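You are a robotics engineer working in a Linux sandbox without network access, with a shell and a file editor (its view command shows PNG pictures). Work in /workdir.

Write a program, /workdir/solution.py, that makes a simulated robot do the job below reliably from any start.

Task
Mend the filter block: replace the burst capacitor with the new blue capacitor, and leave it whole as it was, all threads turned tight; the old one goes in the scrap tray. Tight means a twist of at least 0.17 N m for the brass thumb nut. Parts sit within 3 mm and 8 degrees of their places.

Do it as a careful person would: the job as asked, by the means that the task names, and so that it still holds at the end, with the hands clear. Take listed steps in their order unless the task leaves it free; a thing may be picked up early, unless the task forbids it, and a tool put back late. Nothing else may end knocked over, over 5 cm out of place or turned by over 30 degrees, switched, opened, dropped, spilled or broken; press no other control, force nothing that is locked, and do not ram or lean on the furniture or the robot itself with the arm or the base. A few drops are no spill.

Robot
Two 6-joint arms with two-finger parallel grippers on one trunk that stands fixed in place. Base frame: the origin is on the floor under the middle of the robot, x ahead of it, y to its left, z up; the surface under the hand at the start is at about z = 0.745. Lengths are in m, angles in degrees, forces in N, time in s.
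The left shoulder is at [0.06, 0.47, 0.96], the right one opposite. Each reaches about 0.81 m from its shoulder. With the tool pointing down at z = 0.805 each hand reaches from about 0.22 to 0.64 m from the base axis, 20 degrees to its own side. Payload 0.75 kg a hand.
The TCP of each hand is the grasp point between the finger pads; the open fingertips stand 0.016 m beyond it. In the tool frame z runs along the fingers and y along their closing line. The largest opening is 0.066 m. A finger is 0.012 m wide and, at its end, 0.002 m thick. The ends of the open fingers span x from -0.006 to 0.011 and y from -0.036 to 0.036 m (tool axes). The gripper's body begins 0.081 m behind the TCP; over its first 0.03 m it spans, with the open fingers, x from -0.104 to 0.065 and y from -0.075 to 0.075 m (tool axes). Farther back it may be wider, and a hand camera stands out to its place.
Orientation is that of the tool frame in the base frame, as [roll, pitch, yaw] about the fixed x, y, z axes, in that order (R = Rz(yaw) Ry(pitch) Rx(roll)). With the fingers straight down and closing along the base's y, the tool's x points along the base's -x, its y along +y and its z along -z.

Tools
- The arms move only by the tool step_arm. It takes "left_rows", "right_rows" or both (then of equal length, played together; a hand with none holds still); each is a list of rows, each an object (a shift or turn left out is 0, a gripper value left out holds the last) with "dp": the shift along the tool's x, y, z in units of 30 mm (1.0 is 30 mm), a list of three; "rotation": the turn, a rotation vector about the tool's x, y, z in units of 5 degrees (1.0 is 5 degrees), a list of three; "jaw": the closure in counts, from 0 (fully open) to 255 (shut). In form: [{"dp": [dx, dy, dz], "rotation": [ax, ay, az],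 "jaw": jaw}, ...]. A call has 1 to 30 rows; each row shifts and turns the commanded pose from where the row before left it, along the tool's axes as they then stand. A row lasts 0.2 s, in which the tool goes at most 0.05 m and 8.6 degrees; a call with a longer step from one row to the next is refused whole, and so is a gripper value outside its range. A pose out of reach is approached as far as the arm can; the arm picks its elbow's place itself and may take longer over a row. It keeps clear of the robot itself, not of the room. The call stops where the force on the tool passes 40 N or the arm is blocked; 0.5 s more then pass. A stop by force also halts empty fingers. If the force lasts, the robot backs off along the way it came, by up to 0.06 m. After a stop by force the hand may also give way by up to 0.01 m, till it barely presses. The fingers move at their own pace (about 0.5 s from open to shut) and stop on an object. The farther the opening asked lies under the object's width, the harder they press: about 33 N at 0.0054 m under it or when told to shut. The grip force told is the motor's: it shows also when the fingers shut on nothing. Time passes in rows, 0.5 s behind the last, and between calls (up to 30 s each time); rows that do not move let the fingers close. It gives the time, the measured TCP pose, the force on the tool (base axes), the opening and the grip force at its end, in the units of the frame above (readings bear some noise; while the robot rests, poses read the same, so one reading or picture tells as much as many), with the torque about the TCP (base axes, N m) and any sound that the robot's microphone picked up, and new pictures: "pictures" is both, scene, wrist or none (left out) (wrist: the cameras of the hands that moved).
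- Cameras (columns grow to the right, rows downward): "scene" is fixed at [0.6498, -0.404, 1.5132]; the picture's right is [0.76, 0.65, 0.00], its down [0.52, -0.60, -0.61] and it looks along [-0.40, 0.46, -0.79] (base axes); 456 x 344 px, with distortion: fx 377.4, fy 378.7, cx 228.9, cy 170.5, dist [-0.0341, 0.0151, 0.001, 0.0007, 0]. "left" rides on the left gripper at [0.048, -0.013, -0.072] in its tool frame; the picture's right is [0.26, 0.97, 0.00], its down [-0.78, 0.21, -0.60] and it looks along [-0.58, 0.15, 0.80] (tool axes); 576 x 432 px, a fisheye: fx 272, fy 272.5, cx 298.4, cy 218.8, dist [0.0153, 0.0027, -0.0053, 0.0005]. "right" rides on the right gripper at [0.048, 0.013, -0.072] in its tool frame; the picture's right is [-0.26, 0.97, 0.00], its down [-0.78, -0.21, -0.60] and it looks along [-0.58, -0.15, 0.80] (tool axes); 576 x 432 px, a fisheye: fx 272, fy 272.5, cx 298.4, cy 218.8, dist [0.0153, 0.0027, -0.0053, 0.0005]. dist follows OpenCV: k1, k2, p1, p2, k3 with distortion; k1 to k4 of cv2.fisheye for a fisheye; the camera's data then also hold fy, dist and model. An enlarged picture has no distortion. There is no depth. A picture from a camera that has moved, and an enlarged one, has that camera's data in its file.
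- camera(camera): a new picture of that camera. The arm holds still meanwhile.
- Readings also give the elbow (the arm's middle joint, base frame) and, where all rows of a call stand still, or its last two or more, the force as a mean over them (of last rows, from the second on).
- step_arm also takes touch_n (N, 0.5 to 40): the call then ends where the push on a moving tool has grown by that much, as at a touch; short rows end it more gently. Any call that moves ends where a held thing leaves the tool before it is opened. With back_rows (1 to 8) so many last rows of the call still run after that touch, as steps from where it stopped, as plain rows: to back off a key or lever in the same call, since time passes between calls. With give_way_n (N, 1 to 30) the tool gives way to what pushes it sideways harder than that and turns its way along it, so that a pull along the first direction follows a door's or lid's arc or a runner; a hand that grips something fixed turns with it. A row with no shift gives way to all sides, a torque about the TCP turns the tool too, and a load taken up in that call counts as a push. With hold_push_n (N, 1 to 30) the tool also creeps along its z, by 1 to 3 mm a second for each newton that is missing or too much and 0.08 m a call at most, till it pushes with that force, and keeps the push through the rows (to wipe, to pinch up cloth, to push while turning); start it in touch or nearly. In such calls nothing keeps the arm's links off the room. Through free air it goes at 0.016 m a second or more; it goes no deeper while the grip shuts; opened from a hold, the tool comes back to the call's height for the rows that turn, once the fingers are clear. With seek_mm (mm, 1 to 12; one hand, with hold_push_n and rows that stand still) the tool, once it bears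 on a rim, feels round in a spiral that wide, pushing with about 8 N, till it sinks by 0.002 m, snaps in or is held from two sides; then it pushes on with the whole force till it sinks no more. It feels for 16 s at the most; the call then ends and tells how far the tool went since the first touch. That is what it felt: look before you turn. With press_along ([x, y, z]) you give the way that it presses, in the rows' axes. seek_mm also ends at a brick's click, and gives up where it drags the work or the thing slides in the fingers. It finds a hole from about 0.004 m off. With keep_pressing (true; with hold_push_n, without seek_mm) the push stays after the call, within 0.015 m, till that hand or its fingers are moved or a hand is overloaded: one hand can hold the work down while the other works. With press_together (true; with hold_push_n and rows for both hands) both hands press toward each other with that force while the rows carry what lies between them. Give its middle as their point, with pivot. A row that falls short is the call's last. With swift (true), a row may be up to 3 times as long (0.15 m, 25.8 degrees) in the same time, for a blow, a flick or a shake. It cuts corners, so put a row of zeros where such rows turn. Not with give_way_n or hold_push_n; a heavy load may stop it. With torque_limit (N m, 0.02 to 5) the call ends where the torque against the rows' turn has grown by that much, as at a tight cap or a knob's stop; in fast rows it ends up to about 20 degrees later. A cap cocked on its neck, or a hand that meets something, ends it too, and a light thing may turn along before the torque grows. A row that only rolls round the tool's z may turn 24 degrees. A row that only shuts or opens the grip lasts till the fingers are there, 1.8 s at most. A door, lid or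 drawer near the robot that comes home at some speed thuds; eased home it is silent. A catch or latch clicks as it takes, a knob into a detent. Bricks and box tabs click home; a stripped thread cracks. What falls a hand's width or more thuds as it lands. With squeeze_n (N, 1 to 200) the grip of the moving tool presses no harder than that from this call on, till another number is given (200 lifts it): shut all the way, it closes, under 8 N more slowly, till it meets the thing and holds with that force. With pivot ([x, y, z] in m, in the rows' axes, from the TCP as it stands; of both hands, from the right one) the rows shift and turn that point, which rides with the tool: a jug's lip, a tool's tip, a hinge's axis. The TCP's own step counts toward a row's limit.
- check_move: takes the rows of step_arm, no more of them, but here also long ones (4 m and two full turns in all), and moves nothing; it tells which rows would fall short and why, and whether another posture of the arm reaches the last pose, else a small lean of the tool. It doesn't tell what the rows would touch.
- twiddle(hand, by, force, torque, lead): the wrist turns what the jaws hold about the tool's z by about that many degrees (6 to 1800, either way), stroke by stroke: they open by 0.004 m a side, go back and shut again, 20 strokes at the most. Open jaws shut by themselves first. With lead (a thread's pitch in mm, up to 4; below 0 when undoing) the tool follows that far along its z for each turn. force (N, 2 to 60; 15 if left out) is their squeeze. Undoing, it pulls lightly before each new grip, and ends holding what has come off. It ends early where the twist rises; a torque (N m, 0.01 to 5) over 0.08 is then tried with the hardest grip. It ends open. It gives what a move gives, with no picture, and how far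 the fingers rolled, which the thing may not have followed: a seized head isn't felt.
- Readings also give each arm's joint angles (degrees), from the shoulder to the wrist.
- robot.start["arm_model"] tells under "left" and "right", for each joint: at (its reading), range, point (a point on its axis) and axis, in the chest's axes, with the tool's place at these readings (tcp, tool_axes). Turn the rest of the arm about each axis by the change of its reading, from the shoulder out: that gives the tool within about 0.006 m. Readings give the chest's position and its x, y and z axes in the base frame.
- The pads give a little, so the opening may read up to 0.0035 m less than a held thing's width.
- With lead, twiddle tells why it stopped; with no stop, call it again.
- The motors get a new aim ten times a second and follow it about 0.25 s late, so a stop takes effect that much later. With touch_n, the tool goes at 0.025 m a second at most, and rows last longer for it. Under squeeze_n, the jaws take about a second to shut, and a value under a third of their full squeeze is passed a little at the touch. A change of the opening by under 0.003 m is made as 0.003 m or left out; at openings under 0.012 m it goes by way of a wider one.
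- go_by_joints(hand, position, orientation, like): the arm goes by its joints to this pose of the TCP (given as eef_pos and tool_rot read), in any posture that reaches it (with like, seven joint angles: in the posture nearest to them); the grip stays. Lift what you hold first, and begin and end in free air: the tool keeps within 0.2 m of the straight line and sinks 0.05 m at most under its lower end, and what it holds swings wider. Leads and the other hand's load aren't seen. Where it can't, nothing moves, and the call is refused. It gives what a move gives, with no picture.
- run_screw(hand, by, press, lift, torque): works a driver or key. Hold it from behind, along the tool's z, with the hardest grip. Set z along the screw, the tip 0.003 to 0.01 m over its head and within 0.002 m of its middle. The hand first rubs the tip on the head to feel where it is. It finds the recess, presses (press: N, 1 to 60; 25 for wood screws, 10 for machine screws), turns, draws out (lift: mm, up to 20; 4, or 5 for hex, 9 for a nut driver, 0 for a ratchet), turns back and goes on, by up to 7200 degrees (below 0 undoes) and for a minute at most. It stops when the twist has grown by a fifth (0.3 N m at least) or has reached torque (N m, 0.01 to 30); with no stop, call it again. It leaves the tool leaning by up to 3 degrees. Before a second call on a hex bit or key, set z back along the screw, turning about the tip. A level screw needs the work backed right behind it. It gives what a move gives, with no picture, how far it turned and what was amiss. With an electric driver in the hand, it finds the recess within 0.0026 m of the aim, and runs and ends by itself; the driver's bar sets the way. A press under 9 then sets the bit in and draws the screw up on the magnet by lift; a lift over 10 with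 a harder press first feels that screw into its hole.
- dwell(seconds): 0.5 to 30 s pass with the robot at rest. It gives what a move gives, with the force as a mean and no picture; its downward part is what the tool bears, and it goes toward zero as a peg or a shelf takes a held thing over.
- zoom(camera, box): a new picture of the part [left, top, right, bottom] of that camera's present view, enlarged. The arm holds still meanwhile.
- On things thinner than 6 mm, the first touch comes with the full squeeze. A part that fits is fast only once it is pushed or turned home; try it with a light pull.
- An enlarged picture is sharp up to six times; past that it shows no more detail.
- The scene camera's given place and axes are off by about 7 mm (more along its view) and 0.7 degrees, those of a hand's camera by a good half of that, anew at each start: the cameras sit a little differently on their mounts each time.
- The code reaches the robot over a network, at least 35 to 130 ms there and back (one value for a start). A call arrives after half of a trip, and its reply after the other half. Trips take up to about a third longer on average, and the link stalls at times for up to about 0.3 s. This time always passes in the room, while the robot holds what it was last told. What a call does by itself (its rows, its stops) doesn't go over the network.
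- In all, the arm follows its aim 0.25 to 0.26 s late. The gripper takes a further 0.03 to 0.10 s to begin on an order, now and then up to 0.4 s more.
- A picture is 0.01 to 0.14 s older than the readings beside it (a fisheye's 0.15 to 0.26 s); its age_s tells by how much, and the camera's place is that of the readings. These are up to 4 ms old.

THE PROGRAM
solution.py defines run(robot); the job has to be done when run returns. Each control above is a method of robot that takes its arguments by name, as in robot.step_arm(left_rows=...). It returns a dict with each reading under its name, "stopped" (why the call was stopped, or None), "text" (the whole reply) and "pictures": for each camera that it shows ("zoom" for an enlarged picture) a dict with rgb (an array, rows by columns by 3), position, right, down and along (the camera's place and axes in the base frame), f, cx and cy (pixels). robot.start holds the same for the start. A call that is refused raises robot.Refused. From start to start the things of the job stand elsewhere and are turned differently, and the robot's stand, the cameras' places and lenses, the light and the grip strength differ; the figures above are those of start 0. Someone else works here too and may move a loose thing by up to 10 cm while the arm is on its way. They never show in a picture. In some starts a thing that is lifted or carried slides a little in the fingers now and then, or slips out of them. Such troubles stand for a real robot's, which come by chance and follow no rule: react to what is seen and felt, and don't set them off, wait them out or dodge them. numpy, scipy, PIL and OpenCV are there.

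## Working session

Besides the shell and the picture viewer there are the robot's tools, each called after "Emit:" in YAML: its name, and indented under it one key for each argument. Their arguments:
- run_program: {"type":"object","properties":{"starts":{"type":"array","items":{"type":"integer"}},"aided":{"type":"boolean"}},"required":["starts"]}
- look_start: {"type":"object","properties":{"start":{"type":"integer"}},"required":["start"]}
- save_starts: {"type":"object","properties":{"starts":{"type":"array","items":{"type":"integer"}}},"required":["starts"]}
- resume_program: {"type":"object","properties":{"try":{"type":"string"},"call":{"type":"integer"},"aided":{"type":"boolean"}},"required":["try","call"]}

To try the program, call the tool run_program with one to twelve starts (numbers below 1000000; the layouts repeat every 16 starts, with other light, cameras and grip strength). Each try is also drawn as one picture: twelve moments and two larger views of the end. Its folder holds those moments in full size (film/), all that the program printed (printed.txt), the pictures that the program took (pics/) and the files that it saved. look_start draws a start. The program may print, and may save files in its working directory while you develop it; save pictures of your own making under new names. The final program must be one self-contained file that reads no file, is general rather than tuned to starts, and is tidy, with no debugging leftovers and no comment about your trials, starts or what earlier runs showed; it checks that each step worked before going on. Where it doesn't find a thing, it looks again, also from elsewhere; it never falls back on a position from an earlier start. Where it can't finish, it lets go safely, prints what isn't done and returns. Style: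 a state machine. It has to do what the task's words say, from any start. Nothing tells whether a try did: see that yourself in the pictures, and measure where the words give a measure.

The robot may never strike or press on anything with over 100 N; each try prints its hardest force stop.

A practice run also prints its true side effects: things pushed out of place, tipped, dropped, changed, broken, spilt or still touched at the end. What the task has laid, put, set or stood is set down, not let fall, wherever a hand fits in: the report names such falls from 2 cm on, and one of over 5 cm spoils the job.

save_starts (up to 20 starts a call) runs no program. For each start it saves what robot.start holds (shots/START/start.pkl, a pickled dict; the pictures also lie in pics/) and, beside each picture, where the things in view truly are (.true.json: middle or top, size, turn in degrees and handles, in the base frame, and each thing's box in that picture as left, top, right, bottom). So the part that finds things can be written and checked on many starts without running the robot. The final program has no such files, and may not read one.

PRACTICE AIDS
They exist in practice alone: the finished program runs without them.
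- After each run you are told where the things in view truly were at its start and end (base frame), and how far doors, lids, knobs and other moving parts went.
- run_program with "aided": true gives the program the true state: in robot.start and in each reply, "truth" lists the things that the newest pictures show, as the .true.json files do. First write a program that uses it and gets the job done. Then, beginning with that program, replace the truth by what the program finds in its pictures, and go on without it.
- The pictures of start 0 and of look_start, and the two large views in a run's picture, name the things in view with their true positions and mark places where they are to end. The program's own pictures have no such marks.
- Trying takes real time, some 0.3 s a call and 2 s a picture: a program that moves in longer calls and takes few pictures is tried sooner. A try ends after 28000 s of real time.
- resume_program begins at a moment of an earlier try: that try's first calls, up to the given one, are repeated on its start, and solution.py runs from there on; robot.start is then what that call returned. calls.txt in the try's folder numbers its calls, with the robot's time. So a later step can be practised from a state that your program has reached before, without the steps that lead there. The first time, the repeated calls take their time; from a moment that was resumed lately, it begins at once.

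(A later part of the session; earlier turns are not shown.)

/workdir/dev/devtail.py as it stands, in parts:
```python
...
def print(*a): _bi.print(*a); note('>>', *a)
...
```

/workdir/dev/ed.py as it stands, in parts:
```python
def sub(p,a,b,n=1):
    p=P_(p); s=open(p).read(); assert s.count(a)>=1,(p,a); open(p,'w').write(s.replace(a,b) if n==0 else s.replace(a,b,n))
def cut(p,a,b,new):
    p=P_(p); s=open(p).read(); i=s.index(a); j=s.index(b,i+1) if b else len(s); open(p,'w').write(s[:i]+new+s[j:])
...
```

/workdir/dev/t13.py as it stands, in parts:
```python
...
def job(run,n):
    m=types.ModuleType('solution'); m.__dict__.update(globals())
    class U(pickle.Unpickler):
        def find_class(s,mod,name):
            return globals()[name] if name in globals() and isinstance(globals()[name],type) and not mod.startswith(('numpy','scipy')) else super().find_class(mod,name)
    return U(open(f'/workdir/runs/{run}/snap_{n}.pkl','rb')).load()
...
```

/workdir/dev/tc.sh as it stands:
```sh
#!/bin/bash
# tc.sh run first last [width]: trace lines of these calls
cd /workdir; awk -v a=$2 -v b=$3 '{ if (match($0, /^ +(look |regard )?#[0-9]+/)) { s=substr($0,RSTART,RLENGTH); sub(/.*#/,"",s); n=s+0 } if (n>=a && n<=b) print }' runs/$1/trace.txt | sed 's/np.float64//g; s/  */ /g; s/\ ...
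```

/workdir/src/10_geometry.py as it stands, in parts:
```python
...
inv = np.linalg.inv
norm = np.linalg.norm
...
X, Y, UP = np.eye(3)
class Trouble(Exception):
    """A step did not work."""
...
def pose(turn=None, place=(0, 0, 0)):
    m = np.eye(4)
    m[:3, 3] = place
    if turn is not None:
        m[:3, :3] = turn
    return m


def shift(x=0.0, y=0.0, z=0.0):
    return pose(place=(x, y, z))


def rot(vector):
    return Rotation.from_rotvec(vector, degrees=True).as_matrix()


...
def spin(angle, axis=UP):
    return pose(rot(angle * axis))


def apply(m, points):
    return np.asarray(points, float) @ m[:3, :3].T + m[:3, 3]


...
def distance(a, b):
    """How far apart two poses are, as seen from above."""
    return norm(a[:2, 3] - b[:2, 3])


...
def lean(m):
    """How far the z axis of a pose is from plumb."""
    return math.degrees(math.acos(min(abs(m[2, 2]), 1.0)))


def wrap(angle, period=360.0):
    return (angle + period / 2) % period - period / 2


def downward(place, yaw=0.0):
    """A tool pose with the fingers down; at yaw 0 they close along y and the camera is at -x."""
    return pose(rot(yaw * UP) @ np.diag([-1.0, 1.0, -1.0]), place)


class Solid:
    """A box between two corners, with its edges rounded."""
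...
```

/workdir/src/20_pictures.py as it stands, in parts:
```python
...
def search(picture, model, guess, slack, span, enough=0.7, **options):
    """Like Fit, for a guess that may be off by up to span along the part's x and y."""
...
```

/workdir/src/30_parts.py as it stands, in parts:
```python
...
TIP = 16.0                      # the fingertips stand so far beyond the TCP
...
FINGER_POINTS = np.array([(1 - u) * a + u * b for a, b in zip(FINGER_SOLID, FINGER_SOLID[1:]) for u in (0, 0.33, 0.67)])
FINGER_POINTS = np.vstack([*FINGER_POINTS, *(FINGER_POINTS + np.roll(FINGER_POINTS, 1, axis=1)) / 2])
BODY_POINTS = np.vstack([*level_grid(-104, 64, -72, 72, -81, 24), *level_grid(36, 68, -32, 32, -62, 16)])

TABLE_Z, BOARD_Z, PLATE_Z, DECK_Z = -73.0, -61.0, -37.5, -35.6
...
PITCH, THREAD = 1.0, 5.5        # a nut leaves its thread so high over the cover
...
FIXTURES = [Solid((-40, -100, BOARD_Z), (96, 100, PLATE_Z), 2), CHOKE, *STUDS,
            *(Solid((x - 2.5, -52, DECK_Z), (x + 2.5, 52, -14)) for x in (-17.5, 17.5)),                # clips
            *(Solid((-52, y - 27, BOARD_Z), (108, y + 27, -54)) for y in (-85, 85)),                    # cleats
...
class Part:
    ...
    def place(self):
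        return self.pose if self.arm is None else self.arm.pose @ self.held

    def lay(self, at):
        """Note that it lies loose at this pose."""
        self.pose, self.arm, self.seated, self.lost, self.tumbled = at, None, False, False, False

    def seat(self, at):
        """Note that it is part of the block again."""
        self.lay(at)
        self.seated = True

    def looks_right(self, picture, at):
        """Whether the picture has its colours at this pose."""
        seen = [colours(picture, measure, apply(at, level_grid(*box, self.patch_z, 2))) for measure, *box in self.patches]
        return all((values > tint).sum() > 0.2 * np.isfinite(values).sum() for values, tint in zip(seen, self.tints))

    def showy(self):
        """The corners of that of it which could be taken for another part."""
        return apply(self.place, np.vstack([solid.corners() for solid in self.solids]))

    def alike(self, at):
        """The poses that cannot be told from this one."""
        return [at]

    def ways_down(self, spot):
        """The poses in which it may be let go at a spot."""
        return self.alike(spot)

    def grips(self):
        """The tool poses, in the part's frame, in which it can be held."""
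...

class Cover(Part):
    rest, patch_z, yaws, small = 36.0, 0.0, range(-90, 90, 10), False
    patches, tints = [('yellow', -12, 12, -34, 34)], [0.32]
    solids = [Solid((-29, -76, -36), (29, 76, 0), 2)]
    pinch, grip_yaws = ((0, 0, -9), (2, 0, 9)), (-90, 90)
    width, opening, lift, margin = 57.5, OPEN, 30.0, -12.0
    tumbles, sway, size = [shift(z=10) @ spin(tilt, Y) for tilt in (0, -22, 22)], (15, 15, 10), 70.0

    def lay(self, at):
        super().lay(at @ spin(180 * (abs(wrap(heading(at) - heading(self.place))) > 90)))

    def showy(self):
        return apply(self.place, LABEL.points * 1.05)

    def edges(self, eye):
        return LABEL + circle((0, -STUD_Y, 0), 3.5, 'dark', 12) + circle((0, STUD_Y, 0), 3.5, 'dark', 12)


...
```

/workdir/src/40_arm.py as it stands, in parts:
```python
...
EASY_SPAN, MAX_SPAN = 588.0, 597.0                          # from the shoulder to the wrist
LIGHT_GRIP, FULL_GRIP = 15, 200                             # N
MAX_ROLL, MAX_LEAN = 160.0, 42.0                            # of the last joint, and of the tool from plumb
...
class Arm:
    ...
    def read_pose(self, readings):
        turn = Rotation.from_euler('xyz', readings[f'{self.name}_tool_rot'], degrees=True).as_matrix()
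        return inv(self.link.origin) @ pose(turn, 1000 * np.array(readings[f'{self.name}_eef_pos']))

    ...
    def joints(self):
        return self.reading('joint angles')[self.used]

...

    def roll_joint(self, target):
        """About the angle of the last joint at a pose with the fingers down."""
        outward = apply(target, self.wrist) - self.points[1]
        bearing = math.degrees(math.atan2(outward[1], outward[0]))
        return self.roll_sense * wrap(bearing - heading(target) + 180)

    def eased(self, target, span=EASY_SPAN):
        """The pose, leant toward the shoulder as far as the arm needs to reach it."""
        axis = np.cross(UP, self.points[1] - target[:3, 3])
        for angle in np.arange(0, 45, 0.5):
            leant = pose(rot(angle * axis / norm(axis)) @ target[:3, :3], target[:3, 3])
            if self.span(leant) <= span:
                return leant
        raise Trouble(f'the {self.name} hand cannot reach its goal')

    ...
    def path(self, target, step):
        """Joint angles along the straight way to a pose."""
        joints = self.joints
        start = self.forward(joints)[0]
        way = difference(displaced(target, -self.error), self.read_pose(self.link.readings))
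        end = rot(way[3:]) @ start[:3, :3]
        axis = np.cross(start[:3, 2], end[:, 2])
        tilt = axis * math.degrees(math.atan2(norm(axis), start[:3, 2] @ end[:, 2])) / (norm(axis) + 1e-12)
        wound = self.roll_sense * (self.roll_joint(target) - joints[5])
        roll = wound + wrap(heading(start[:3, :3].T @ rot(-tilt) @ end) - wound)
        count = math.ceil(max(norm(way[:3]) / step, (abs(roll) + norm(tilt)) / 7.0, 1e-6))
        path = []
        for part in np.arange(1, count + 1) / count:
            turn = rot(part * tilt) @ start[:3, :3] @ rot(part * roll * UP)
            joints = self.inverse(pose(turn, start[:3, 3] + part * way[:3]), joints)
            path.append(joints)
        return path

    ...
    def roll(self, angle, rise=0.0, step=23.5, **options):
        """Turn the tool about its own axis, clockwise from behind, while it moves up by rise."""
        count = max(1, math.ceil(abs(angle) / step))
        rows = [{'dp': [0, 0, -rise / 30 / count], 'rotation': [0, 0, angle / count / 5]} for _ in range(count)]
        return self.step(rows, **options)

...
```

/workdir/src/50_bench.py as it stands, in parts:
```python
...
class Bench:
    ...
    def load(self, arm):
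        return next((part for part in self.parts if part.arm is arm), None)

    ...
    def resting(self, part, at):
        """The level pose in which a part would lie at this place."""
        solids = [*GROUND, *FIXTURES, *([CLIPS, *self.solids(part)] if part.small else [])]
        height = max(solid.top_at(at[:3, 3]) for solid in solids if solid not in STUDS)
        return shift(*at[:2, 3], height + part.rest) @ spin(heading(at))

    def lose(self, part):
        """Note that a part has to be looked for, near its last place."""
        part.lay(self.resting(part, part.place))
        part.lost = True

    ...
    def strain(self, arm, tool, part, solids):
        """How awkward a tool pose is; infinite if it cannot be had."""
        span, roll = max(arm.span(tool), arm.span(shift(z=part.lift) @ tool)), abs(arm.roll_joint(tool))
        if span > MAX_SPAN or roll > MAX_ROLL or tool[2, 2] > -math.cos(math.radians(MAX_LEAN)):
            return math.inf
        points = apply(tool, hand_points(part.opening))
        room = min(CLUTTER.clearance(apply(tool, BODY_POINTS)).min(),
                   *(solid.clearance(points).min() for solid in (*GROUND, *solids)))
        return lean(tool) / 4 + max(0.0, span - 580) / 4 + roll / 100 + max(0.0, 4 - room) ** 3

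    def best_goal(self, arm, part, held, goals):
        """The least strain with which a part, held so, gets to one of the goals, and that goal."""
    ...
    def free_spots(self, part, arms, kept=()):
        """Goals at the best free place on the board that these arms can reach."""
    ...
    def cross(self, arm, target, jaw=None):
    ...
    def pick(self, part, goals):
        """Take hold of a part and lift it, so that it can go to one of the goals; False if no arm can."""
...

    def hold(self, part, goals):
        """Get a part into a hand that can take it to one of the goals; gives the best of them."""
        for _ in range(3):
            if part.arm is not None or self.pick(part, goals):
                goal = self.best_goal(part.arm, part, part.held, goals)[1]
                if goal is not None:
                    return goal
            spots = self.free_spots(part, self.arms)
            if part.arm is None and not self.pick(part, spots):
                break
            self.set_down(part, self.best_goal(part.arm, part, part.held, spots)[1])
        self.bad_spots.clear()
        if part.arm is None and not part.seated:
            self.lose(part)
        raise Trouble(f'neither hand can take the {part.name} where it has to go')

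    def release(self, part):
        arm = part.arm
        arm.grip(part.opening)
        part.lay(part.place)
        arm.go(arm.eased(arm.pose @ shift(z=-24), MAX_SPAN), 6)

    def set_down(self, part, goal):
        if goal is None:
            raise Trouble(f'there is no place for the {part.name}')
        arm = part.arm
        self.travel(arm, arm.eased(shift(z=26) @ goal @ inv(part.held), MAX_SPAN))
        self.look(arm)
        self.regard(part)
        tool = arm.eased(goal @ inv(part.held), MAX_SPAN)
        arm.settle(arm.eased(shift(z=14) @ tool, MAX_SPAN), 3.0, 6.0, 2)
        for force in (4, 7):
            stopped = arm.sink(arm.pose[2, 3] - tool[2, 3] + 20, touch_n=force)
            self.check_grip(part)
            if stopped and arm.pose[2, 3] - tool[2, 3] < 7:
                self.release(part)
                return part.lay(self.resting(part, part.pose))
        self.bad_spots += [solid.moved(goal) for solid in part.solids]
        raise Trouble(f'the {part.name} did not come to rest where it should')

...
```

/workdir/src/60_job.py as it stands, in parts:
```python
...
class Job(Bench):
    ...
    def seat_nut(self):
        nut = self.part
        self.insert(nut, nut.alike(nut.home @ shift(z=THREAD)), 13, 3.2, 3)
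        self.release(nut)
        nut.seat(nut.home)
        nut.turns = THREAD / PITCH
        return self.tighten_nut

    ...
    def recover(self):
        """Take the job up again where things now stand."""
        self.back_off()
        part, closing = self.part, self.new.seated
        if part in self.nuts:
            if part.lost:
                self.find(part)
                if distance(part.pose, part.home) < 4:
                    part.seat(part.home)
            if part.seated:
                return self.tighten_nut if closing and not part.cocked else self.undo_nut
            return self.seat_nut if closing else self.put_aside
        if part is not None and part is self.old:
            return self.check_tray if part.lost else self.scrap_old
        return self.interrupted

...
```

```bash
cd /workdir && cat src/10_geometry.py; cat > dev/t43.py <<'E'
import glob,re,sys
for d in sorted(glob.glob('/workdir/runs/0[34][0-9]_*')):
    if int(d.split('/')[-1][:3])<35: continue
    try: L=open(d+'/trace.txt').read().split('\n')
    except: continue
    out=[]
    for i,l in enumerate(L):
        if l.startswith('== tighten_nut'):
            j=max(k for k in range(i) if L[k].startswith('=='))
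            if not L[j].startswith('== seat_nut'): continue
            r=[x for x in L[j:i] if 'regard' in x][-1]
            out.append(re.search(r'place \[([^\]]*)\]',r).group(1).split()[2])
    if out: print(d.split('/')[-1][:3]+'_'+d.split('start')[-1],' '.join(out),end=' | ')
E
python3 dev/t43.py
```

```text
"""Replace the burst capacitor of the filter block and close the block again.

Lengths are in mm and angles in degrees, and places are counted from the middle of the closed
cover's top, with x toward the choke.  The motor readings are too coarse for the job, so every fine
move is steered by fitting edge models of the parts to the pictures of the hand cameras.
"""
import itertools
import math
from collections import Counter
from contextlib import suppress

import cv2
import numpy as np
from scipy.ndimage import gaussian_filter1d, map_coordinates
from scipy.spatial.transform import Rotation

inv = np.linalg.inv
norm = np.linalg.norm
SAME = np.eye(4)
X, Y, UP = np.eye(3)


class Trouble(Exception):
    """A step did not work."""


# ---------------------------------------------------------------- rigid poses and solids

def pose(turn=None, place=(0, 0, 0)):
    m = np.eye(4)
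    m[:3, 3] = place
    if turn is not None:
        m[:3, :3] = turn
    return m


def shift(x=0.0, y=0.0, z=0.0):
    return pose(place=(x, y, z))


def rot(vector):
    return Rotation.from_rotvec(vector, degrees=True).as_matrix()


def rotvec(matrix):
    return Rotation.from_matrix(matrix[:3, :3]).as_rotvec(degrees=True)


def spin(angle, axis=UP):
    return pose(rot(angle * axis))


def apply(m, points):
    return np.asarray(points, float) @ m[:3, :3].T + m[:3, 3]


def difference(target, now):
    """The shift and the turn, in the outer frame's axes, that lead from one pose to another."""
    return np.r_[target[:3, 3] - now[:3, 3], rotvec(target[:3, :3] @ now[:3, :3].T)]


def displaced(m, six):
    return pose(rot(six[3:]) @ m[:3, :3], m[:3, 3] + six[:3])


def distance(a, b):
    """How far apart two poses are, as seen from above."""
    return norm(a[:2, 3] - b[:2, 3])


def from_axes(axes, place):
    u, _, v = np.linalg.svd(np.array(axes, float).T)
    return pose(u @ v, place)


def heading(m):
    return math.degrees(math.atan2(m[1, 0], m[0, 0]))


def lean(m):
    """How far the z axis of a pose is from plumb."""
    return math.degrees(math.acos(min(abs(m[2, 2]), 1.0)))


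def wrap(angle, period=360.0):
    return (angle + period / 2) % period - period / 2


def downward(place, yaw=0.0):
    """A tool pose with the fingers down; at yaw 0 they close along y and the camera is at -x."""
    return pose(rot(yaw * UP) @ np.diag([-1.0, 1.0, -1.0]), place)


class Solid:
    """A box between two corners, with its edges rounded."""

    def __init__(self, low, high, rounding=0.0, frame=SAME):
        self.low, self.high = np.array(low, float), np.array(high, float)
        self.rounding, self.frame, self.inward = rounding, frame, inv(frame)

    def moved(self, m):
        return Solid(self.low, self.high, self.rounding, m @ self.frame)

    def corners(self):
        return apply(self.frame, list(itertools.product(*zip(self.low, self.high))))

    def clearance(self, points):
        p = apply(self.inward, points)
        out = np.maximum(self.low - p, p - self.high) + self.rounding
        return norm(np.maximum(out, 0), axis=-1) + np.minimum(out.max(-1), 0) - self.rounding

    def top_at(self, place):
        """The height of its top, if it lies under or over this place."""
        top = apply(self.frame, (self.low + self.high) / 2)[2] + (self.high[2] - self.low[2]) / 2
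        return top if self.clearance([*place[:2], top - self.rounding - 0.5]) < 0 else -math.inf

    def hides(self, points, eye):
        """Which of the points cannot be seen from the eye."""
        p = apply(self.inward, points)
        ray = apply(self.inward, eye) - p
        ray = np.where(abs(ray) < 1e-6, 1e-6, ray)
        a, b = (self.low + self.rounding / 4 - p) / ray, (self.high - self.rounding / 4 - p) / ray
        enter, leave = np.minimum(a, b).max(1), np.maximum(a, b).min(1)
        return (leave > np.maximum(enter, 1.5 / norm(ray, axis=1))) & (enter < 1)


035_21 6.82 6.31 | 035_22 6.71 7.02 | 035_23 6.57 6.81 | 035_24 6.42 7.24 | 035_27 7.41 6.46 | 035_29 7.18 7. | 035_30 6.97 6.91 | 035_31 6.3 6.53 | 035_33 7.01 6.69 | 035_49 8.5 6.34 | 038_22 6.94 6.93 | 038_23 7.08 5.84 | 038_26 6.14 5.93 | 038_57 8.45 6.69 | 038_58 6.29 6.55 | 038_59 7.02 6.15 | 038_60 6.07 6.88 | 038_61 7.51 6.96 | 038_62 6.87 6.21 | 038_63 6.47 6.23 | 038_65 6.33 6.44 | 039_18 7.18 5.85 | 039_75 5.94 5.58 | 039_77 6.65 | 040_66 6.53 6.66 | 040_71 0.96 0.62 2.58 1.31 1.03 | 040_72 1.2 0.66 1.22 1.39 0.93 1.05 | 040_76 6.15 5.86 | 040_77 6.22 | 041_83 6.79 6.52 | 041_84 6.09 8.04 | 041_85 6.68 6.21 | 041_86 7.82 7.4 | 041_87 6.05 6.22 | 041_88 6.75 6.36 | 041_89 6.52 6.18 | 041_90 6.32 6.01 | 041_91 7.1 6.35 | 041_92 5.7 7.36 | 041_93 6.3 7.01 | 
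```

```bash
cd /workdir && dev/tc.sh 041_start84 108 128 200; python3 - <<'E'
import pickle
s=pickle.load(open('/workdir/shots/0/start.pkl','rb')) if __import__('os').path.exists('/workdir/shots/0/start.pkl') else None
print(s['arm_model']['left']['range'], s['arm_model']['left']['axis'])
E
```

```text
 #109 r cross n=6 p=[-86.5 -198.8 57.4] tilt=[17.3 -6.8] j=93 sp=364 F=[0.9, 1.9, -0.1] tw=0.02 gap=66.0 
 #110 r cross n=4 p=[-92.5 -199.9 6.5] tilt=[17.1 -7.1] j=100 sp=350 F=[1.0, 1.0, 0.8] tw=0.01 gap=38.1 
 look #111 no fit spread inf err [1.3 -10.43 0.44 0.54 1.95 -0.04]
 examine #112 right nut at [-71. -207. -61.] True share 0.89 of 1 0s [-74.11 -201.91 -46.92] axis [-0.94 0.35 0.01] <brass t [-76, 21, -56] 173.0 0> <brass t [-76, -206, -49] -112.0 90>
 recognise right nut True no fit [-68.96 -203.86 -46.99] yaw 152 lean 89.3 <brass t [-76, 21, -56] 173.0 0> <brass t [-76, -206, -49] -112.0 90>
 #113 r cross n=3 p=[-84.1 -198.6 -14.4] tilt=[18. -7.] j=101 sp=351 F=[-1.7, -2.3, 1.4] tw=0.01 gap=38.1 
 look #114 no fit spread inf err [1.3 -10.43 0.44 0.54 1.95 -0.04]
 examine #115 right nut at [-69. -204. -61.] True share 0.86 of 1 0s [-74.48 -201.86 -47.28] axis [-0.94 0.35 0.02] <brass t [-76, 21, -56] 173.0 0> <brass t [-76, -206, -49] -112.0 90>
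 recognise right nut True no fit [-69.33 -203.78 -47.37] yaw 165 lean 89.0 <brass t [-76, 21, -56] 173.0 0> <brass t [-76, -206, -49] -112.0 90>
 #116 r enclose n=3 p=[-80.3 -198.6 -18.1] tilt=[17.6 -6.4] j=101 sp=352 F=[-2.1, -1.3, 1.0] tw=-0.01 gap=38.1 
 #117 r enclose n=8 touch=8 p=[-74.6 -200.9 -36.8] tilt=[17.4 -6.8] j=102 sp=355 F=[-1.9, -1.7, 0.5] tw=-0.05 gap=38.1 
 #118 r grip/take n=1 squee=200 p=[-74.5 -201.2 -36.8] tilt=[17.3 -6.7] j=102 sp=354 F=[-1.4, -1.6, 1.4] tw=-0.03 gap=22.3 
 #119 r lift n=9 p=[-73.9 -201.8 -13.7] tilt=[17.3 -6.8] j=98 sp=356 F=[-1.0, -0.6, -2.5] tw=-0.01 gap=22.3 
 #120 r cross n=4 p=[-75.2 -203.4 51.1] tilt=[17.2 -6.8] j=90 sp=365 F=[0.0, -0.6, -2.5] tw=-0.01 gap=22.3 
 #121 r cross n=12 p=[-73.1 -201.2 50.9] tilt=[-12.8 -7.5] j=10 sp=442 F=[-2.7, -1.7, 0.4] tw=-0.02 gap=22.3 
 #122 r cross n=6 p=[-71.6 -201.3 -13.1] tilt=[-12.9 -7.5] j=10 sp=433 F=[-0.6, 1.1, 0.9] tw=-0.02 gap=22.3 
 look #123 share 0.00 of 5 spread inf err [1.3 -10.43 0.44 0.54 1.95 -0.04]
 regard #124 right nut True share 0.93 of 1 held [-1.75 -0.29 12.23] place [-72.78 -202.34 -25.32] <brass t [-76, 21, -56] 173.0 0> <brass t [-79, -202, -23] -48.0 56>
 #125 r set_down n=3 p=[-72. -201.9 -22.2] tilt=[-13. -7.4] j=10 sp=432 F=[0.6, 0.7, 0.3] tw=0.02 gap=22.3 
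 #126 r set_down n=19 touch=4 p=[-73.5 -203.9 -39. ] tilt=[-13.9 -8. ] j=10 sp=432 F=[-1.3, 0.6, 1.4] tw=-0.00 gap=22.3 STOP 10 
 #127 r grip/release n=1 p=[-73.4 -204.1 -39. ] tilt=[-13.8 -8.1] j=10 sp=432 F=[-0.9, -0.2, 0.8] tw=-0.02 gap=38.1 
 #128 r release n=5 p=[-68.7 -202.3 -17.3] tilt=[-14.1 -8.1] j=10 sp=439 F=[0.0, 0.5, -2.3] tw=0.03 gap=38.1 
== put_aside at call 128
[[-175.0, 175.0], [-104.0, 70.0], [0.0, 0.0], [2.0, 178.0], [-175.0, 175.0], [-105.0, 126.0], [-175.0, 175.0]] [[0.0, 0.0, -1.0], [0.7638, 0.6455, 0.0], [0.0, 0.0, 0.0], [0.7638, 0.6455, 0.0], [-0.6449, 0.7632, -0.041], [0.7639, 0.6454, -0.0019], [0.0152, -0.015, 0.9998]]
```

```bash
cd /workdir && cat src/20_pictures.py; cat dev/faults.py; cat dev/ed.py; cat dev/t13.py; cat dev/t28.py
```

```text
# ---------------------------------------------------------------- pictures and edge fitting

class Picture:
    """A picture with its lens and the camera pose that came with it."""

    def __init__(self, data, origin):
        self.rgb = np.asarray(data['rgb'], np.float32)
        self.focal = np.array([data['f'], data.get('fy', data['f'])])
        self.centre = np.array([data['cx'], data['cy']])
        self.fisheye = data.get('model') == 'fisheye'
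        self.dist = data.get('dist')
        self.camera = inv(origin) @ from_axes([data['right'], data['down'], data['along']],
                                              1000 * np.array(data['position']))
        self.arm = self.tool = self.read_tool = self.gap = self.spread = None
        self.maps = {}

    def project(self, points):
        """Pixels of points that are given in the camera's frame."""
        p = np.asarray(points, float)
        if self.fisheye:
            r = np.maximum(np.hypot(p[..., 0], p[..., 1]), 1e-9)
            t = np.arctan2(r, p[..., 2])
            flat = p[..., :2] * (t * np.polyval([*self.dist[::-1], 1], t * t) / r)[..., None]
        else:
            flat = p[..., :2] / np.maximum(p[..., 2:], 1e-3)
            if self.dist is not None:
                r2 = (flat ** 2).sum(-1, keepdims=True).clip(0, 2)
                flat = flat * (1 + self.dist[0] * r2 + self.dist[1] * r2 ** 2)
        return flat * self.focal + self.centre

    def pixels(self, points):
        return self.project(apply(inv(self.camera), points))

    def reduce(self, factor):
        """Make the picture coarser, so that knurls and lettering do not count as edges."""
        self.rgb = cv2.resize(self.rgb, None, fx=1 / factor, fy=1 / factor, interpolation=cv2.INTER_AREA)
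        self.focal, self.centre, self.maps = self.focal / factor, (self.centre + 0.5) / factor - 0.5, {}

    def map(self, name):
        """A colour measure over the whole picture."""
        if name not in self.maps:
            self.maps[name] = MEASURES[name](*self.rgb.transpose(2, 0, 1))
        return self.maps[name]

    def sample(self, name, pixels):
        return map_coordinates(self.map(name), [pixels[..., 1], pixels[..., 0]], order=1, cval=np.nan)

    def paint(self, name, bodies, border):
        """Make a map of where these convex bodies, given by their corners, are in the picture."""
        mask = np.zeros(self.rgb.shape[:2], np.uint8)
        for corners in bodies:
            if (apply(inv(self.camera), corners)[:, 2] > 0).all():
                cv2.fillConvexPoly(mask, cv2.convexHull(self.pixels(corners).clip(-9999, 9999).astype(np.int32)), 1)
        self.maps[name] = cv2.dilate(mask, np.ones((border, border), np.uint8)).astype(np.float32)

    def under_fingers(self, pixels):
        if self.tool is None:
            return np.zeros(pixels.shape[:-1], bool)
        if 'fingers' not in self.maps:
            fingers = [apply(self.tool, (FINGER_SOLID + [0, self.gap / 2, 0]) * [1, side, 1]) for side in (-1, 1)]
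            self.paint('fingers', [np.vstack(pair) for finger in fingers for pair in zip(finger, finger[1:])], 7)
        return self.sample('fingers', pixels) > 0


MEASURES = {
    'warm': lambda r, g, b: (r - b) / (r + b + 30),
    'blue': lambda r, g, b: (b - r) / (r + b + 30),
    'yellow': lambda r, g, b: (np.minimum(r, g) - b) / (np.minimum(r, g) + b + 30),
    'red': lambda r, g, b: (r - np.maximum(g, b)) / (r + np.maximum(g, b) + 30),
    'dark': lambda r, g, b: -0.3 * np.log(np.maximum(np.maximum(r, g), b) + 20),
}


class Edges:
    """Points along edges of a part.  Seen from the camera, the colour measure of each point is
    higher on the left of its direction than on the right."""

    def __init__(self, points, directions, measures):
        self.points, self.directions = np.asarray(points, float), np.asarray(directions, float)
        self.measures = np.broadcast_to(measures, len(self.points))

    def __add__(self, other):
        return Edges(np.vstack([self.points, other.points]), np.vstack([self.directions, other.directions]),
                     np.concatenate([self.measures, other.measures]))

    def __getitem__(self, keep):
        return Edges(self.points[keep], self.directions[keep], self.measures[keep])

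    def __neg__(self):
        return Edges(self.points, -self.directions, self.measures)

    def moved(self, m):
        return Edges(apply(m, self.points), self.directions @ m[:3, :3].T, self.measures)

    def unhidden(self, eye, solids):
        hidden = np.zeros(len(self.points), bool)
        for solid in solids:
            hidden |= solid.hides(self.points, eye)
        return self[~hidden]

    def outline(self, eye, depth=None, slant=0.0):
        """What is seen of an upright body that has this anticlockwise rim: the far side of the rim,
        where the line of sight passes it with at least this slant, and, if its depth is given, the
        near side of its foot."""
        near = ((eye - self.points) * (np.cross(self.directions, UP) + slant * UP)).sum(1) > 0
        return self[~near] if depth is None else self[~near] + self[near].moved(shift(z=-depth))


def segment(a, b, measure, step=2.0, margin=1.5):
    a, b = np.array(a, float), np.array(b, float)
    length = norm(b - a)
    along = np.linspace(margin, length - margin, max(2, int(length / step)))
    direction = (b - a) / length
    return Edges(a + along[:, None] * direction, np.tile(direction, (len(along), 1)), measure)


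def rectangle(x0, x1, y0, y1, z, measure, step=2.0, margin=2.0):
    corners = [(x0, y0, z), (x1, y0, z), (x1, y1, z), (x0, y1, z)]
    sides = [segment(corners[i], corners[(i + 1) % 4], measure, step, margin) for i in range(4)]
    return sides[0] + sides[1] + sides[2] + sides[3]


def circle(centre, radius, measure, count=48, first=0.0, sweep=2 * math.pi):
    a = first + (np.arange(count) + 0.5) * sweep / count
    radial = np.c_[np.cos(a), np.sin(a), 0 * a]
    return Edges(np.array(centre) + radius * radial, np.cross(UP, radial), measure)


def edge_pixels(picture, to_camera, edges):
    """Where the edges fall in the picture, and their unit normals toward the higher measure."""
    at = picture.project(apply(to_camera, edges.points))
    along = picture.project(apply(to_camera, edges.points + 0.1 * edges.directions)) - at
    along /= norm(along, axis=1)[:, None] + 1e-12
    return at, along[:, ::-1] * [1, -1]


def sample_edges(picture, edges, pixels):
    values = np.empty(pixels.shape[:-1], np.float32)
    for name in set(edges.measures):
        values[edges.measures == name] = picture.sample(name, pixels[edges.measures == name])
    return values


def in_view(picture, to_camera, edges, past_fingers=True):
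    local = apply(to_camera, edges.points)
    at = picture.project(local)
    size = np.array(picture.rgb.shape[1::-1])
    seen = (local[:, 2] > 0.42 * norm(local, axis=1)) & (at > 7).all(1) & (at < size - 8).all(1)
    if past_fingers:
        seen &= ~picture.under_fingers(at)
    return edges[seen]


def across(at, normal, offsets):
    """Pixels on three lines that cross an edge at each of its points."""
    along = normal[:, ::-1] * [-1, 1]
    return [(at + k * along)[:, None] + offsets[:, None] * normal[:, None] for k in (-1.5, 0, 1.5)]


def peak_offset(offsets, values, scores):
    """For each row, where its values peak near the best score."""
    i, rows = scores.argmax(1).clip(1, len(offsets) - 2), np.arange(len(values))
    a, b, c = values[rows, i - 1], values[rows, i], values[rows, i + 1]
    return (offsets[i] + 0.25 * ((a - c) / np.minimum(a - 2 * b + c, -1e-9)).clip(-1, 1))[:, None]


def find_steps(picture, to_camera, edges, reach):
    """For each edge point the best step in its colour measure within reach (pixels) across it."""
    at, normal = edge_pixels(picture, to_camera, edges)
    offsets = np.arange(-reach - 3, reach + 3.01, 0.5)
    profile = sum(sample_edges(picture, edges, line) for line in across(at, normal, offsets)) / 3
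    slope = np.nan_to_num(2 * gaussian_filter1d(profile, 1.8, axis=1, order=1))
    peak = np.zeros_like(slope)
    peak[:, 3:-3] = (slope[:, 3:-3] >= slope[:, 2:-4]) & (slope[:, 3:-3] > slope[:, 4:-2])
    score = peak * slope * np.exp(-0.5 * (offsets / reach) ** 2)
    at = at + peak_offset(offsets, slope, score) * normal
    return np.where((edges.measures == 'dark')[:, None], at, sharpened(picture, at, normal)), normal, score.max(1) > 0.008


def sharpened(picture, at, normal):
    """Blur shifts a step in a colour ratio toward its darker side; the plain colour change stays put."""
    offsets = np.arange(-6, 6.01, 0.5)
    profile = np.dstack([sum(map_coordinates(channel, line.T[::-1], order=1).T for line in across(at, normal, offsets))
                         for channel in picture.rgb.transpose(2, 0, 1)])
    slope = gaussian_filter1d(profile - profile.mean(2, keepdims=True), 1.8, axis=1, order=1)
    change = (slope * slope[:, offsets == 0]).sum(2)
    return at + peak_offset(offsets, change, np.where(abs(offsets) <= 2, change, -np.inf)) * normal


class Fit:
    """The pose of a part that best explains a picture.

    model(eye) gives the edges that can be seen from eye, both in the part's frame.  slack tells how
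    far the guess may be off along the part's axes and about them, through pivot.  share is the worst
    part of the edges that was found, over all directions of shift; spread is the uncertainty left."""

    def __init__(self, picture, model, guess, slack, pivot=(0, 0, 0), reaches=(16, 10, 6, 3, 3), past_fingers=True):
        start = inv(picture.camera) @ guess
        slack = np.maximum(np.array(slack, float), 1e-3)

        def placed(v):
            turn = rot(v[3:])
            return start @ pose(turn, v[:3] + pivot - turn @ pivot)

        six = np.zeros(6)
        self.pose, self.share, self.spread = guess, 0.0, slack
        for reach in reaches:
            to_camera = placed(six)
            edges = in_view(picture, to_camera, model(inv(to_camera)[:3, 3]), past_fingers)
            if len(edges.points) < 20:
                return
            targets, normal, found = find_steps(picture, to_camera, edges, reach)

            def misses(v):
                return ((picture.project(apply(placed(v), edges.points)) - targets) * normal).sum(1)

            for scale in (reach / 2, reach / 3, reach / 5, reach / 5):
                miss = misses(six)
                slope = np.array([misses(six + d) - miss for d in 1e-3 * np.eye(6)]).T / 1e-3
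                weight = found / (1 + (miss / scale) ** 2) ** 2 / (2 * scale) ** 2
                normal_matrix = slope.T @ (slope * weight[:, None]) + np.diag(slack ** -2)
                six = six - np.linalg.solve(normal_matrix, slope.T @ (weight * miss) + six / slack ** 2)
        pixels_per_mm = picture.focal[0] / norm(apply(to_camera, edges.points), axis=1)
        self.edges, self.good = edges, found & (abs(misses(six)) < np.maximum(1.2, 0.25 * pixels_per_mm))
        self.pose = picture.camera @ placed(six)
        self.spread = np.sqrt(np.diag(inv(normal_matrix)))
        pull = slope[:, :2] / (norm(slope[:, :2], axis=1)[:, None] + 1e-9)
        shares = np.linalg.solve(pull.T @ pull + np.eye(2), pull[self.good].T @ pull[self.good])
        self.share = float(np.linalg.eigvals(shares).real.min())


def contrast(picture, edges, poses, width):
    """For each pose of a part, how well its edges part high from low colour measures."""
    scores = []
    for m in poses:
        at, normal = edge_pixels(picture, inv(picture.camera) @ m, edges)
        sides = sample_edges(picture, edges, at[:, None] + normal[:, None] * np.array([[width], [-width]]))
        scores.append(np.nan_to_num(sides[:, 0] - sides[:, 1]).clip(-0.15, 0.15).mean())
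    return np.array(scores)


def search(picture, model, guess, slack, span, enough=0.7, **options):
    """Like Fit, for a guess that may be off by up to span along the part's x and y."""
    best = Fit(picture, model, guess, slack, **options)
    if best.share >= enough:
        return best
    to_camera = inv(picture.camera) @ guess
    edges = in_view(picture, to_camera, model(inv(to_camera)[:3, 3]), options.get('past_fingers', True))
    if len(edges.points) < 20:
        return best
    step = span / 6
    grid = np.mgrid[-6:7, -6:7].reshape(2, -1).T * step
    depth = np.median(norm(apply(to_camera, edges.points), axis=1))
    scores = contrast(picture, edges, [guess @ shift(*g) for g in grid], max(3.0, step * picture.focal[0] / depth))
    for _ in range(4):
        top = grid[scores.argmax()]
        scores[norm(grid - top, axis=1) < 1.5 * step] = -1
        fit = Fit(picture, model, guess @ shift(*top), slack, **options)
        if fit.share > best.share + 0.05:
            best = fit
        if best.share >= enough:
            break
    return best


def colours(picture, measure, points):
    """A colour measure at points of the room; nan where they are not in view."""
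    local = apply(inv(picture.camera), points)
    at = picture.project(local)
    values = picture.sample(measure, at)
    values[(local[..., 2] < 0.42 * norm(local, axis=-1)) | picture.under_fingers(at)] = np.nan
    return values


def level_grid(x0, x1, y0, y1, z, cell):
    x, y = np.mgrid[x0:x1 + cell / 2:cell, y0:y1 + cell / 2:cell]
    return np.dstack([x, y, np.full(x.shape, z, float)])


def likely_poses(picture, patches, area, height, yaws, count=6):
    """Level poses in an area at which the patches (measure, x0, x1, y0, y1) of a part stand out
    from what lies around them, with their scores, best first."""
    cell = 2.0
    grid = level_grid(*area, height, cell)
    half = cell * math.ceil(max(math.hypot(max(-x0, x1), max(-y0, y1)) + 14 for _, x0, x1, y0, y1 in patches) / cell)
    near = level_grid(-half, half, -half, half, 0, cell)
    scores = np.zeros((len(yaws), *grid.shape[:2]), np.float32)
    for measure, x0, x1, y0, y1 in patches:
        plan = colours(picture, measure, grid)
        if np.isnan(plan).all():
            return []
        plan = np.nan_to_num(plan - np.nanmedian(plan)).clip(0)
        if 'known' in picture.maps:
            plan[colours(picture, 'known', grid) > 0] = 0
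        for k, yaw in enumerate(yaws):
            out = Solid((x0, y0, -99), (x1, y1, 99), frame=spin(yaw)).clearance(near)
            inside, around = out <= 0, (out > 4) & (out < 12)
            kernel = inside / inside.sum() - 1.2 * around / around.sum()
            scores[k] += cv2.filter2D(plan, -1, kernel.astype(np.float32), borderType=cv2.BORDER_CONSTANT)
    found = []
    for _ in range(count):
        k, i, j = np.unravel_index(scores.argmax(), scores.shape)
        found.append((scores[k, i, j], shift(*grid[i, j]) @ spin(yaws[k])))
        scores[:, max(i - 9, 0):i + 10, max(j - 9, 0):j + 10] = -9
    return found


import os as _os, re as _re
_START = int(_re.search(r'start(\d+)', _os.getcwd())[1]) if 'start' in _os.getcwd() else -1
_play = Arm.play; _COUNT = Counter()
def _faulty(self, path, jaw=None, rest=0, **o):
    J = JOB[0]; part = J.load(self); f = _sys._getframe(3)
    if part is not None and f.f_code.co_name == 'cross':
        key = part.name.split()[0] + ('2' if J.new.seated else '')
        n = _COUNT[key]; _COUNT[key] += 1
        for k, m, frac in FAULTS.get(_START, ()):
            if k == key and m == n:
                _play(self, path[:max(1, int(len(path) * frac))], rest=1)
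                note(f'>> FAULT drop {part.name} {m} at {part.place[:3, 3].round()}')
                self.grip(min(part.width + 14, 66)); self.step([{'dp': [0, 0, 0]}] * 3); self.grip(0); note('    landed', tr(_word(part)))
                return 'the held thing left the tool'
    return _play(self, path, jaw, rest, **o)
Arm.play = _faulty
def sub(p,a,b,n=1):
    p=P_(p); s=open(p).read(); assert s.count(a)>=1,(p,a); open(p,'w').write(s.replace(a,b) if n==0 else s.replace(a,b,n))
def cut(p,a,b,new):
    p=P_(p); s=open(p).read(); i=s.index(a); j=s.index(b,i+1) if b else len(s); open(p,'w').write(s[:i]+new+s[j:])
def P_(p):
    import glob
    return glob.glob(f'/workdir/src/{p}*')[0] if '/' not in p else p
exec(open('/workdir/dev/core.py').read())
import types
def job(run,n):
    m=types.ModuleType('solution'); m.__dict__.update(globals())
    class U(pickle.Unpickler):
        def find_class(s,mod,name):
            return globals()[name] if name in globals() and isinstance(globals()[name],type) and not mod.startswith(('numpy','scipy')) else super().find_class(mod,name)
    return U(open(f'/workdir/runs/{run}/snap_{n}.pkl','rb')).load()
if __name__=='__main__':
  for run in sys.argv[1:]:
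    d=f'/workdir/runs/{run}'
    LOG=pickle.load(open(d+'/log.pkl','rb')); J=job(run,0)
    for a in J.arms:
        a.error[:]=0
        cmd=None; q=np.array(J.link.start[f'{a.name}_joint angles'])[a.used]; rows=[]
        cmd=a.forward(q)[0]; qc=q.copy(); e0=np.zeros(6); valid=True
        for i,(n,_,k,o) in enumerate(LOG):
            R=k.get(a.name+'_rows')
            if not R: continue
            for r in R:
                cmd=cmd@pose(rot(5*np.array(r.get('rotation',[0,0,0.]))),30*np.array(r.get('dp',[0,0,0.])))
                try: qc=a.inverse(cmd,qc)
                except Trouble: pass
            q1=np.array(o[f'{a.name}_joint angles'])[a.used]
            if o['stopped']: cmd=a.forward(q1)[0]; qc=q1.copy(); e0=None; q=q1; continue
            e=qc-q1
            rows.append((i+1,len(R),q1-q,e,a.span(a.forward(q1)[0]))); q=q1
        print(run,a.name)
        for j in range(6):
            dq=np.array([r[2][j] for r in rows]); e=np.array([r[3][j] for r in rows]); ok=np.array([r[4]<585 for r in rows])
            p,m=e[(dq>0.1)&ok],e[(dq<-0.1)&ok]
            f=lambda v: f'{np.median(v):6.2f} iqr {np.subtract(*np.percentile(v,[75,25])):4.2f} n {len(v):3d}' if len(v) else '-'
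            print('  ',j,f(p),'|',f(m),'| half', round((np.median(p)-np.median(m))/2,2) if len(p) and len(m) else '')
exec(open('/workdir/dev/t13.py').read().split("if __name__")[0])
import re,time
for d in sorted(glob.glob('/workdir/runs/038*'))+['/workdir/runs/035_start%d'%s for s in (21,24,27,30,33,49)]+['/workdir/runs/032_start20','/workdir/runs/030_start3']:
    T=open(d+'/trace.txt').read(); run=d.split('/')[-1]; out=run[4:]
    for st in ('scrap_old','seat_new'):
        J=job(run,int(re.search(f'== {st} at call (\\d+)',T)[1])); t=time.time()
        part,goals=(J.old,J.tray_goals()) if st=='scrap_old' else (J.new,J.new.alike(J.slot))
        p=J.plan(part,goals); how=''
        if p is None: goals=J.free_spots(part,J.arms); p=J.plan(part,goals); how='REGRIP'
        if p is None: out+=' | none'; continue
        arm,tool,held=p; S=J.obstacles(part); c,g=J.best_goal(arm,part,held,goals)
        out+=f' | {how} {arm.name[0]} off {apply(inv(held),part.pinch[1])[0]:3.0f} lean {lean(tool):2.0f} s {J.strain(arm,tool,part,S):4.1f} > lean {lean(g@inv(held)):2.0f} s {c:4.1f} {time.time()-t:.1f}s'
    print(out)
```

```bash
cd /workdir && rm -rf dev/src_v5 && cp -r src dev/src_v5
python3 - <<'E'
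exec(open('/workdir/dev/ed.py').read())
sub('30',"""FINGER_POINTS = np.vstack([*FINGER_POINTS, *(FINGER_POINTS + np.roll(FINGER_POINTS, 1, axis=1)) / 2])
""","""FINGER_POINTS = np.vstack([*FINGER_POINTS, *(FINGER_POINTS + np.roll(FINGER_POINTS, 1, axis=1)) / 2,
                           *itertools.product((-6,), (0, 1.5), (TIP, 10, 4))])      # the last are the pad's
""")
sub('30',"Solid((x - 2.5, -52, DECK_Z), (x + 2.5, 52, -14)) for x in (-17.5, 17.5)),                # clips","Solid((x - 3, -52, DECK_Z), (x + 3, 52, -14)) for x in (-17, 17)),                        # clips")
sub('30','''    def looks_right(self''','''    def come_to_rest(self, level):
        """Note that it was let go, about in this level pose."""
        self.lay(level)

    def looks_right(self''')
cut('30',"    def alike(self, at):\n        x, y, _","class Cover",'''    def lay(self, at):
        """Its faces look alike, so it is taken to lie the same way round as before."""
        super().lay(at if at[:3, 2] @ self.place[:3, 2] > -0.4 else at @ self.OVER)

    def come_to_rest(self, level):
        if lean(self.pose) < 66:
            self.lay(level)
        else:
            self.tumbled = True

    def alike(self, at):
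        x, y, z = at[:3, 2]
        tilt = spin(math.degrees(math.atan2(y, x))) @ spin(math.degrees(math.acos(z if lean(at) > 6 else np.sign(z))), Y)
        return [shift(*apply(at, self.middle)) @ tilt @ spin(yaw) @ shift(z=-5.5) for yaw in range(0, 360, 30)]

    def ways_down(self, spot):
        """One that is upside down is stood on its rim, and from there let go so tilted that it topples over."""
        tilts = (0, 55, 103, 180) if self.arm else (103,) if self.pose[2, 2] < -0.5 else (0, 55)
        return [spot @ shift(z=13 if tilt % 180 else 5.5) @ spin(yaw) @ spin(angle, Y) @ shift(z=-5.5)
                for tilt in tilts for angle in {-tilt, tilt} for yaw in range(0, 360, 30)]

    def grips(self):
        odd = [(angle, (3, 0, 10)) for angle in (-90, -70, 70, 90)] + [(angle, (-2, 0, 14.5)) for angle in (-142, 142)]
        return super().grips() + [shift(z=5.5) @ spin(angle, Y) @ downward((0, 0, 0)) @ inv(shift(*pinch)) for angle, pinch in odd]


''')
cut('40',"    def roll_joint(self","    def eased",'''    def wrist_joints(self, target):
        """About the angles of the last two joints at a pose: the wrist's bend and its roll."""
        outward = apply(target, self.wrist) - self.points[1]
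        upper, fore, span = norm(self.points[2] - self.points[1]), norm(self.points[4] - self.points[2]), norm(outward)
        dip = math.degrees(math.acos(min((fore ** 2 + span ** 2 - upper ** 2) / (2 * fore * span), 1)))
        side = np.cross(UP, outward)
        x, y, z = rot((dip + FOREARM_SET) * side / norm(side)) @ outward @ target[:3, :3] / span
        return math.degrees(math.acos(z)), self.roll_sense * math.degrees(math.atan2(y, -x))

''')
sub('40',"self.roll_joint(target) - joints[5]","self.wrist_joints(target)[1] - joints[5]")
sub('40',"LIGHT_GRIP, FULL","FOREARM_SET = 0.0\nLIGHT_GRIP, FULL")
E
cat dev/core.py | head -30; cat > dev/t44.py <<'E'
exec(open('/workdir/dev/t13.py').read().split("if __name__")[0])
R=[]
for run in ('041_start84','041_start88','041_start82','040_start71','041_start83'):
    LOG=pickle.load(open(f'/workdir/runs/{run}/log.pkl','rb')); J=job(run,max(int(f.split('_')[-1][:-4]) for f in glob.glob(f'/workdir/runs/{run}/snap_*')))
    for n,_,k,o in LOG:
        for a in J.arms:
            if a.name+'_rows' in k:
                J.link.readings=o; P=a.read_pose(o); b,r=a.wrist_joints(P); q=a.joints
                R.append((lean(P),a.span(a.pose),b-q[4],wrap(r-q[5]),q[4],q[3]))
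R=np.array(R); print(norm(a.points[2]-a.points[1]),norm(a.points[4]-a.points[2]),a.points)
for lo,hi in ((0,3),(3,10),(10,20),(20,50)):
    S=R[(R[:,0]>=lo)&(R[:,0]<hi)]; print(lo,hi,len(S),'bend',np.percentile(S[:,2],[0,50,100]),'roll',np.percentile(S[:,3],[0,50,100]),'q5',S[:,4].min(),S[:,4].max(),'q4',abs(S[:,5]).max())
E
python3 dev/t44.py
```

```text
import glob, pickle, sys
exec(''.join(open(f).read() for f in sorted(glob.glob('/workdir/src/[0-9]*.py'))))
np.set_printoptions(precision=2, suppress=True, linewidth=170)
def load(run,name='log.pkl'): return pickle.load(open(sorted(glob.glob(f'/workdir/runs/{run}*/{name}'),key=len)[0],'rb'))
def sheet(ims,cols,name='/tmp/m.png',cell=None):
    if cell: ims=[cv2.resize(i,(cell,int(i.shape[0]*cell/i.shape[1])),interpolation=cv2.INTER_AREA) for i in ims]
    h=max(i.shape[0] for i in ims); w=max(i.shape[1] for i in ims); S=np.zeros((h*((len(ims)+cols-1)//cols),w*cols,3),np.uint8)
    for k,i in enumerate(ims): S[k//cols*h:k//cols*h+i.shape[0],k%cols*w:k%cols*w+i.shape[1]]=i
    cv2.imwrite(name,S[...,::-1])
def dots(im,pts,col,r=1):
    for u in pts: cv2.circle(im,tuple(int(v) for v in np.round(u).clip(-1e4,1e4)),r,col,-1)
def drawfit(p,f,im=None):
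    im=p.rgb.astype(np.uint8).copy() if im is None else im
    if hasattr(f,'edges'):
        uv=p.pixels(apply(f.pose,f.edges.points)); dots(im,uv[f.good],(0,255,0)); dots(im,uv[~f.good],(255,0,255))
    return im
305.858889032181 299.99581663749916 [[-386.85 -542.36   93.9 ]
 [-386.85 -542.36  141.9 ]
 [-294.82 -425.15  409.  ]
 [-171.38 -267.91  415.8 ]
 [-109.66 -189.33  419.2 ]
 [-111.37 -191.13  314.4 ]]
0 3 1158 bend [-0.19  0.04  0.25] roll [-0.17  0.04  0.25] q5 38.5 89.4 q4 4.4
3 10 646 bend [-0.21  0.03  0.22] roll [-0.13  0.05  0.17] q5 44.7 91.0 q4 9.1
10 20 57 bend [-0.16  0.01  0.19] roll [-0.12  0.02  0.17] q5 31.6 79.4 q4 21.9
20 50 16 bend [-0.18 -0.    0.11] roll [-0.14  0.06  0.19] q5 35.1 49.7 q4 36.4
```

```bash
cd /workdir && python3 - <<'E'
exec(open('/workdir/dev/ed.py').read())
sub('40',"FOREARM_SET = 0.0\n","")
sub('40',"rot((dip + FOREARM_SET) * side","rot(dip * side")
sub('40','"""About the angles of the last two','"""The angles of the last two')
sub('50',"""        span, roll = max(arm.span(tool), arm.span(shift(z=part.lift) @ tool)), abs(arm.roll_joint(tool))
        if span > MAX_SPAN or roll > MAX_ROLL or tool[2, 2] > -math.cos(math.radians(MAX_LEAN)):
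            return math.inf
""","""        if tool[2, 2] > -math.cos(math.radians(MAX_LEAN)):
            return math.inf
        span, (bend, roll) = max(arm.span(tool), arm.span(shift(z=part.lift) @ tool)), np.abs(arm.wrist_joints(tool))
        if span > MAX_SPAN or roll > MAX_ROLL or not 25 < bend < 115:
            return math.inf
""")
sub('50',"                return part.lay(self.resting(part, part.pose))","                return part.come_to_rest(self.resting(part, part.pose))")
cut('50',"    def hold(self","    def release",'''    def hold(self, part, goals):
        """Get a part into a hand that can take it to one of the goals; gives the best of them."""
        for _ in range(5):
            if part.arm is not None or self.pick(part, goals):
                goal = self.best_goal(part.arm, part, part.held, goals)[1]
                if goal is not None:
                    return goal
            if not self.lay_down(part):
                break
        self.bad_spots.clear()
        if part.arm is None and not part.seated:
            self.lose(part)
        raise Trouble(f'neither hand can take the {part.name} where it has to go')

    def lay_down(self, part):
        """Lay a part on a free place, to be taken anew from there; False if no arm can."""
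        spots = self.free_spots(part, self.arms)
        if part.arm is None and not self.pick(part, spots):
            return False
        self.set_down(part, self.best_goal(part.arm, part, part.held, spots)[1])
        return True

''')
sub('60',"""        self.release(nut)
        nut.seat(nut.home)
""","""        if nut.place[2, 3] < THREAD - 1.5:      # the right way up, it stops at the start of its thread
            nut.held = nut.held @ nut.OVER
            raise Trouble(f'the {nut.name} is upside down')
        self.release(nut)
        nut.seat(nut.home)
""")
sub('60',"                if distance(part.pose, part.home) < 4:","                if distance(part.pose, part.home) < 4 and part.pose[2, 2] > 0:")
E
grep -n "roll_joint" src/*; sed -n '/def run(self)/,/# getting/p' src/60_job.py
```

```text
    def run(self):
        state, troubles = self.find_the_block, Counter()
        while state is not None:
            try:
                state = state()
            except (Trouble, ValueError) as trouble:
                print(f'{state.__name__}: {trouble}')
                troubles[state, self.part] += 1
                self.interrupted = self.interrupted if state == self.recover else state
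                state = self.recover if troubles[state, self.part] < TRIES else self.give_up

    # getting one's bearings
```

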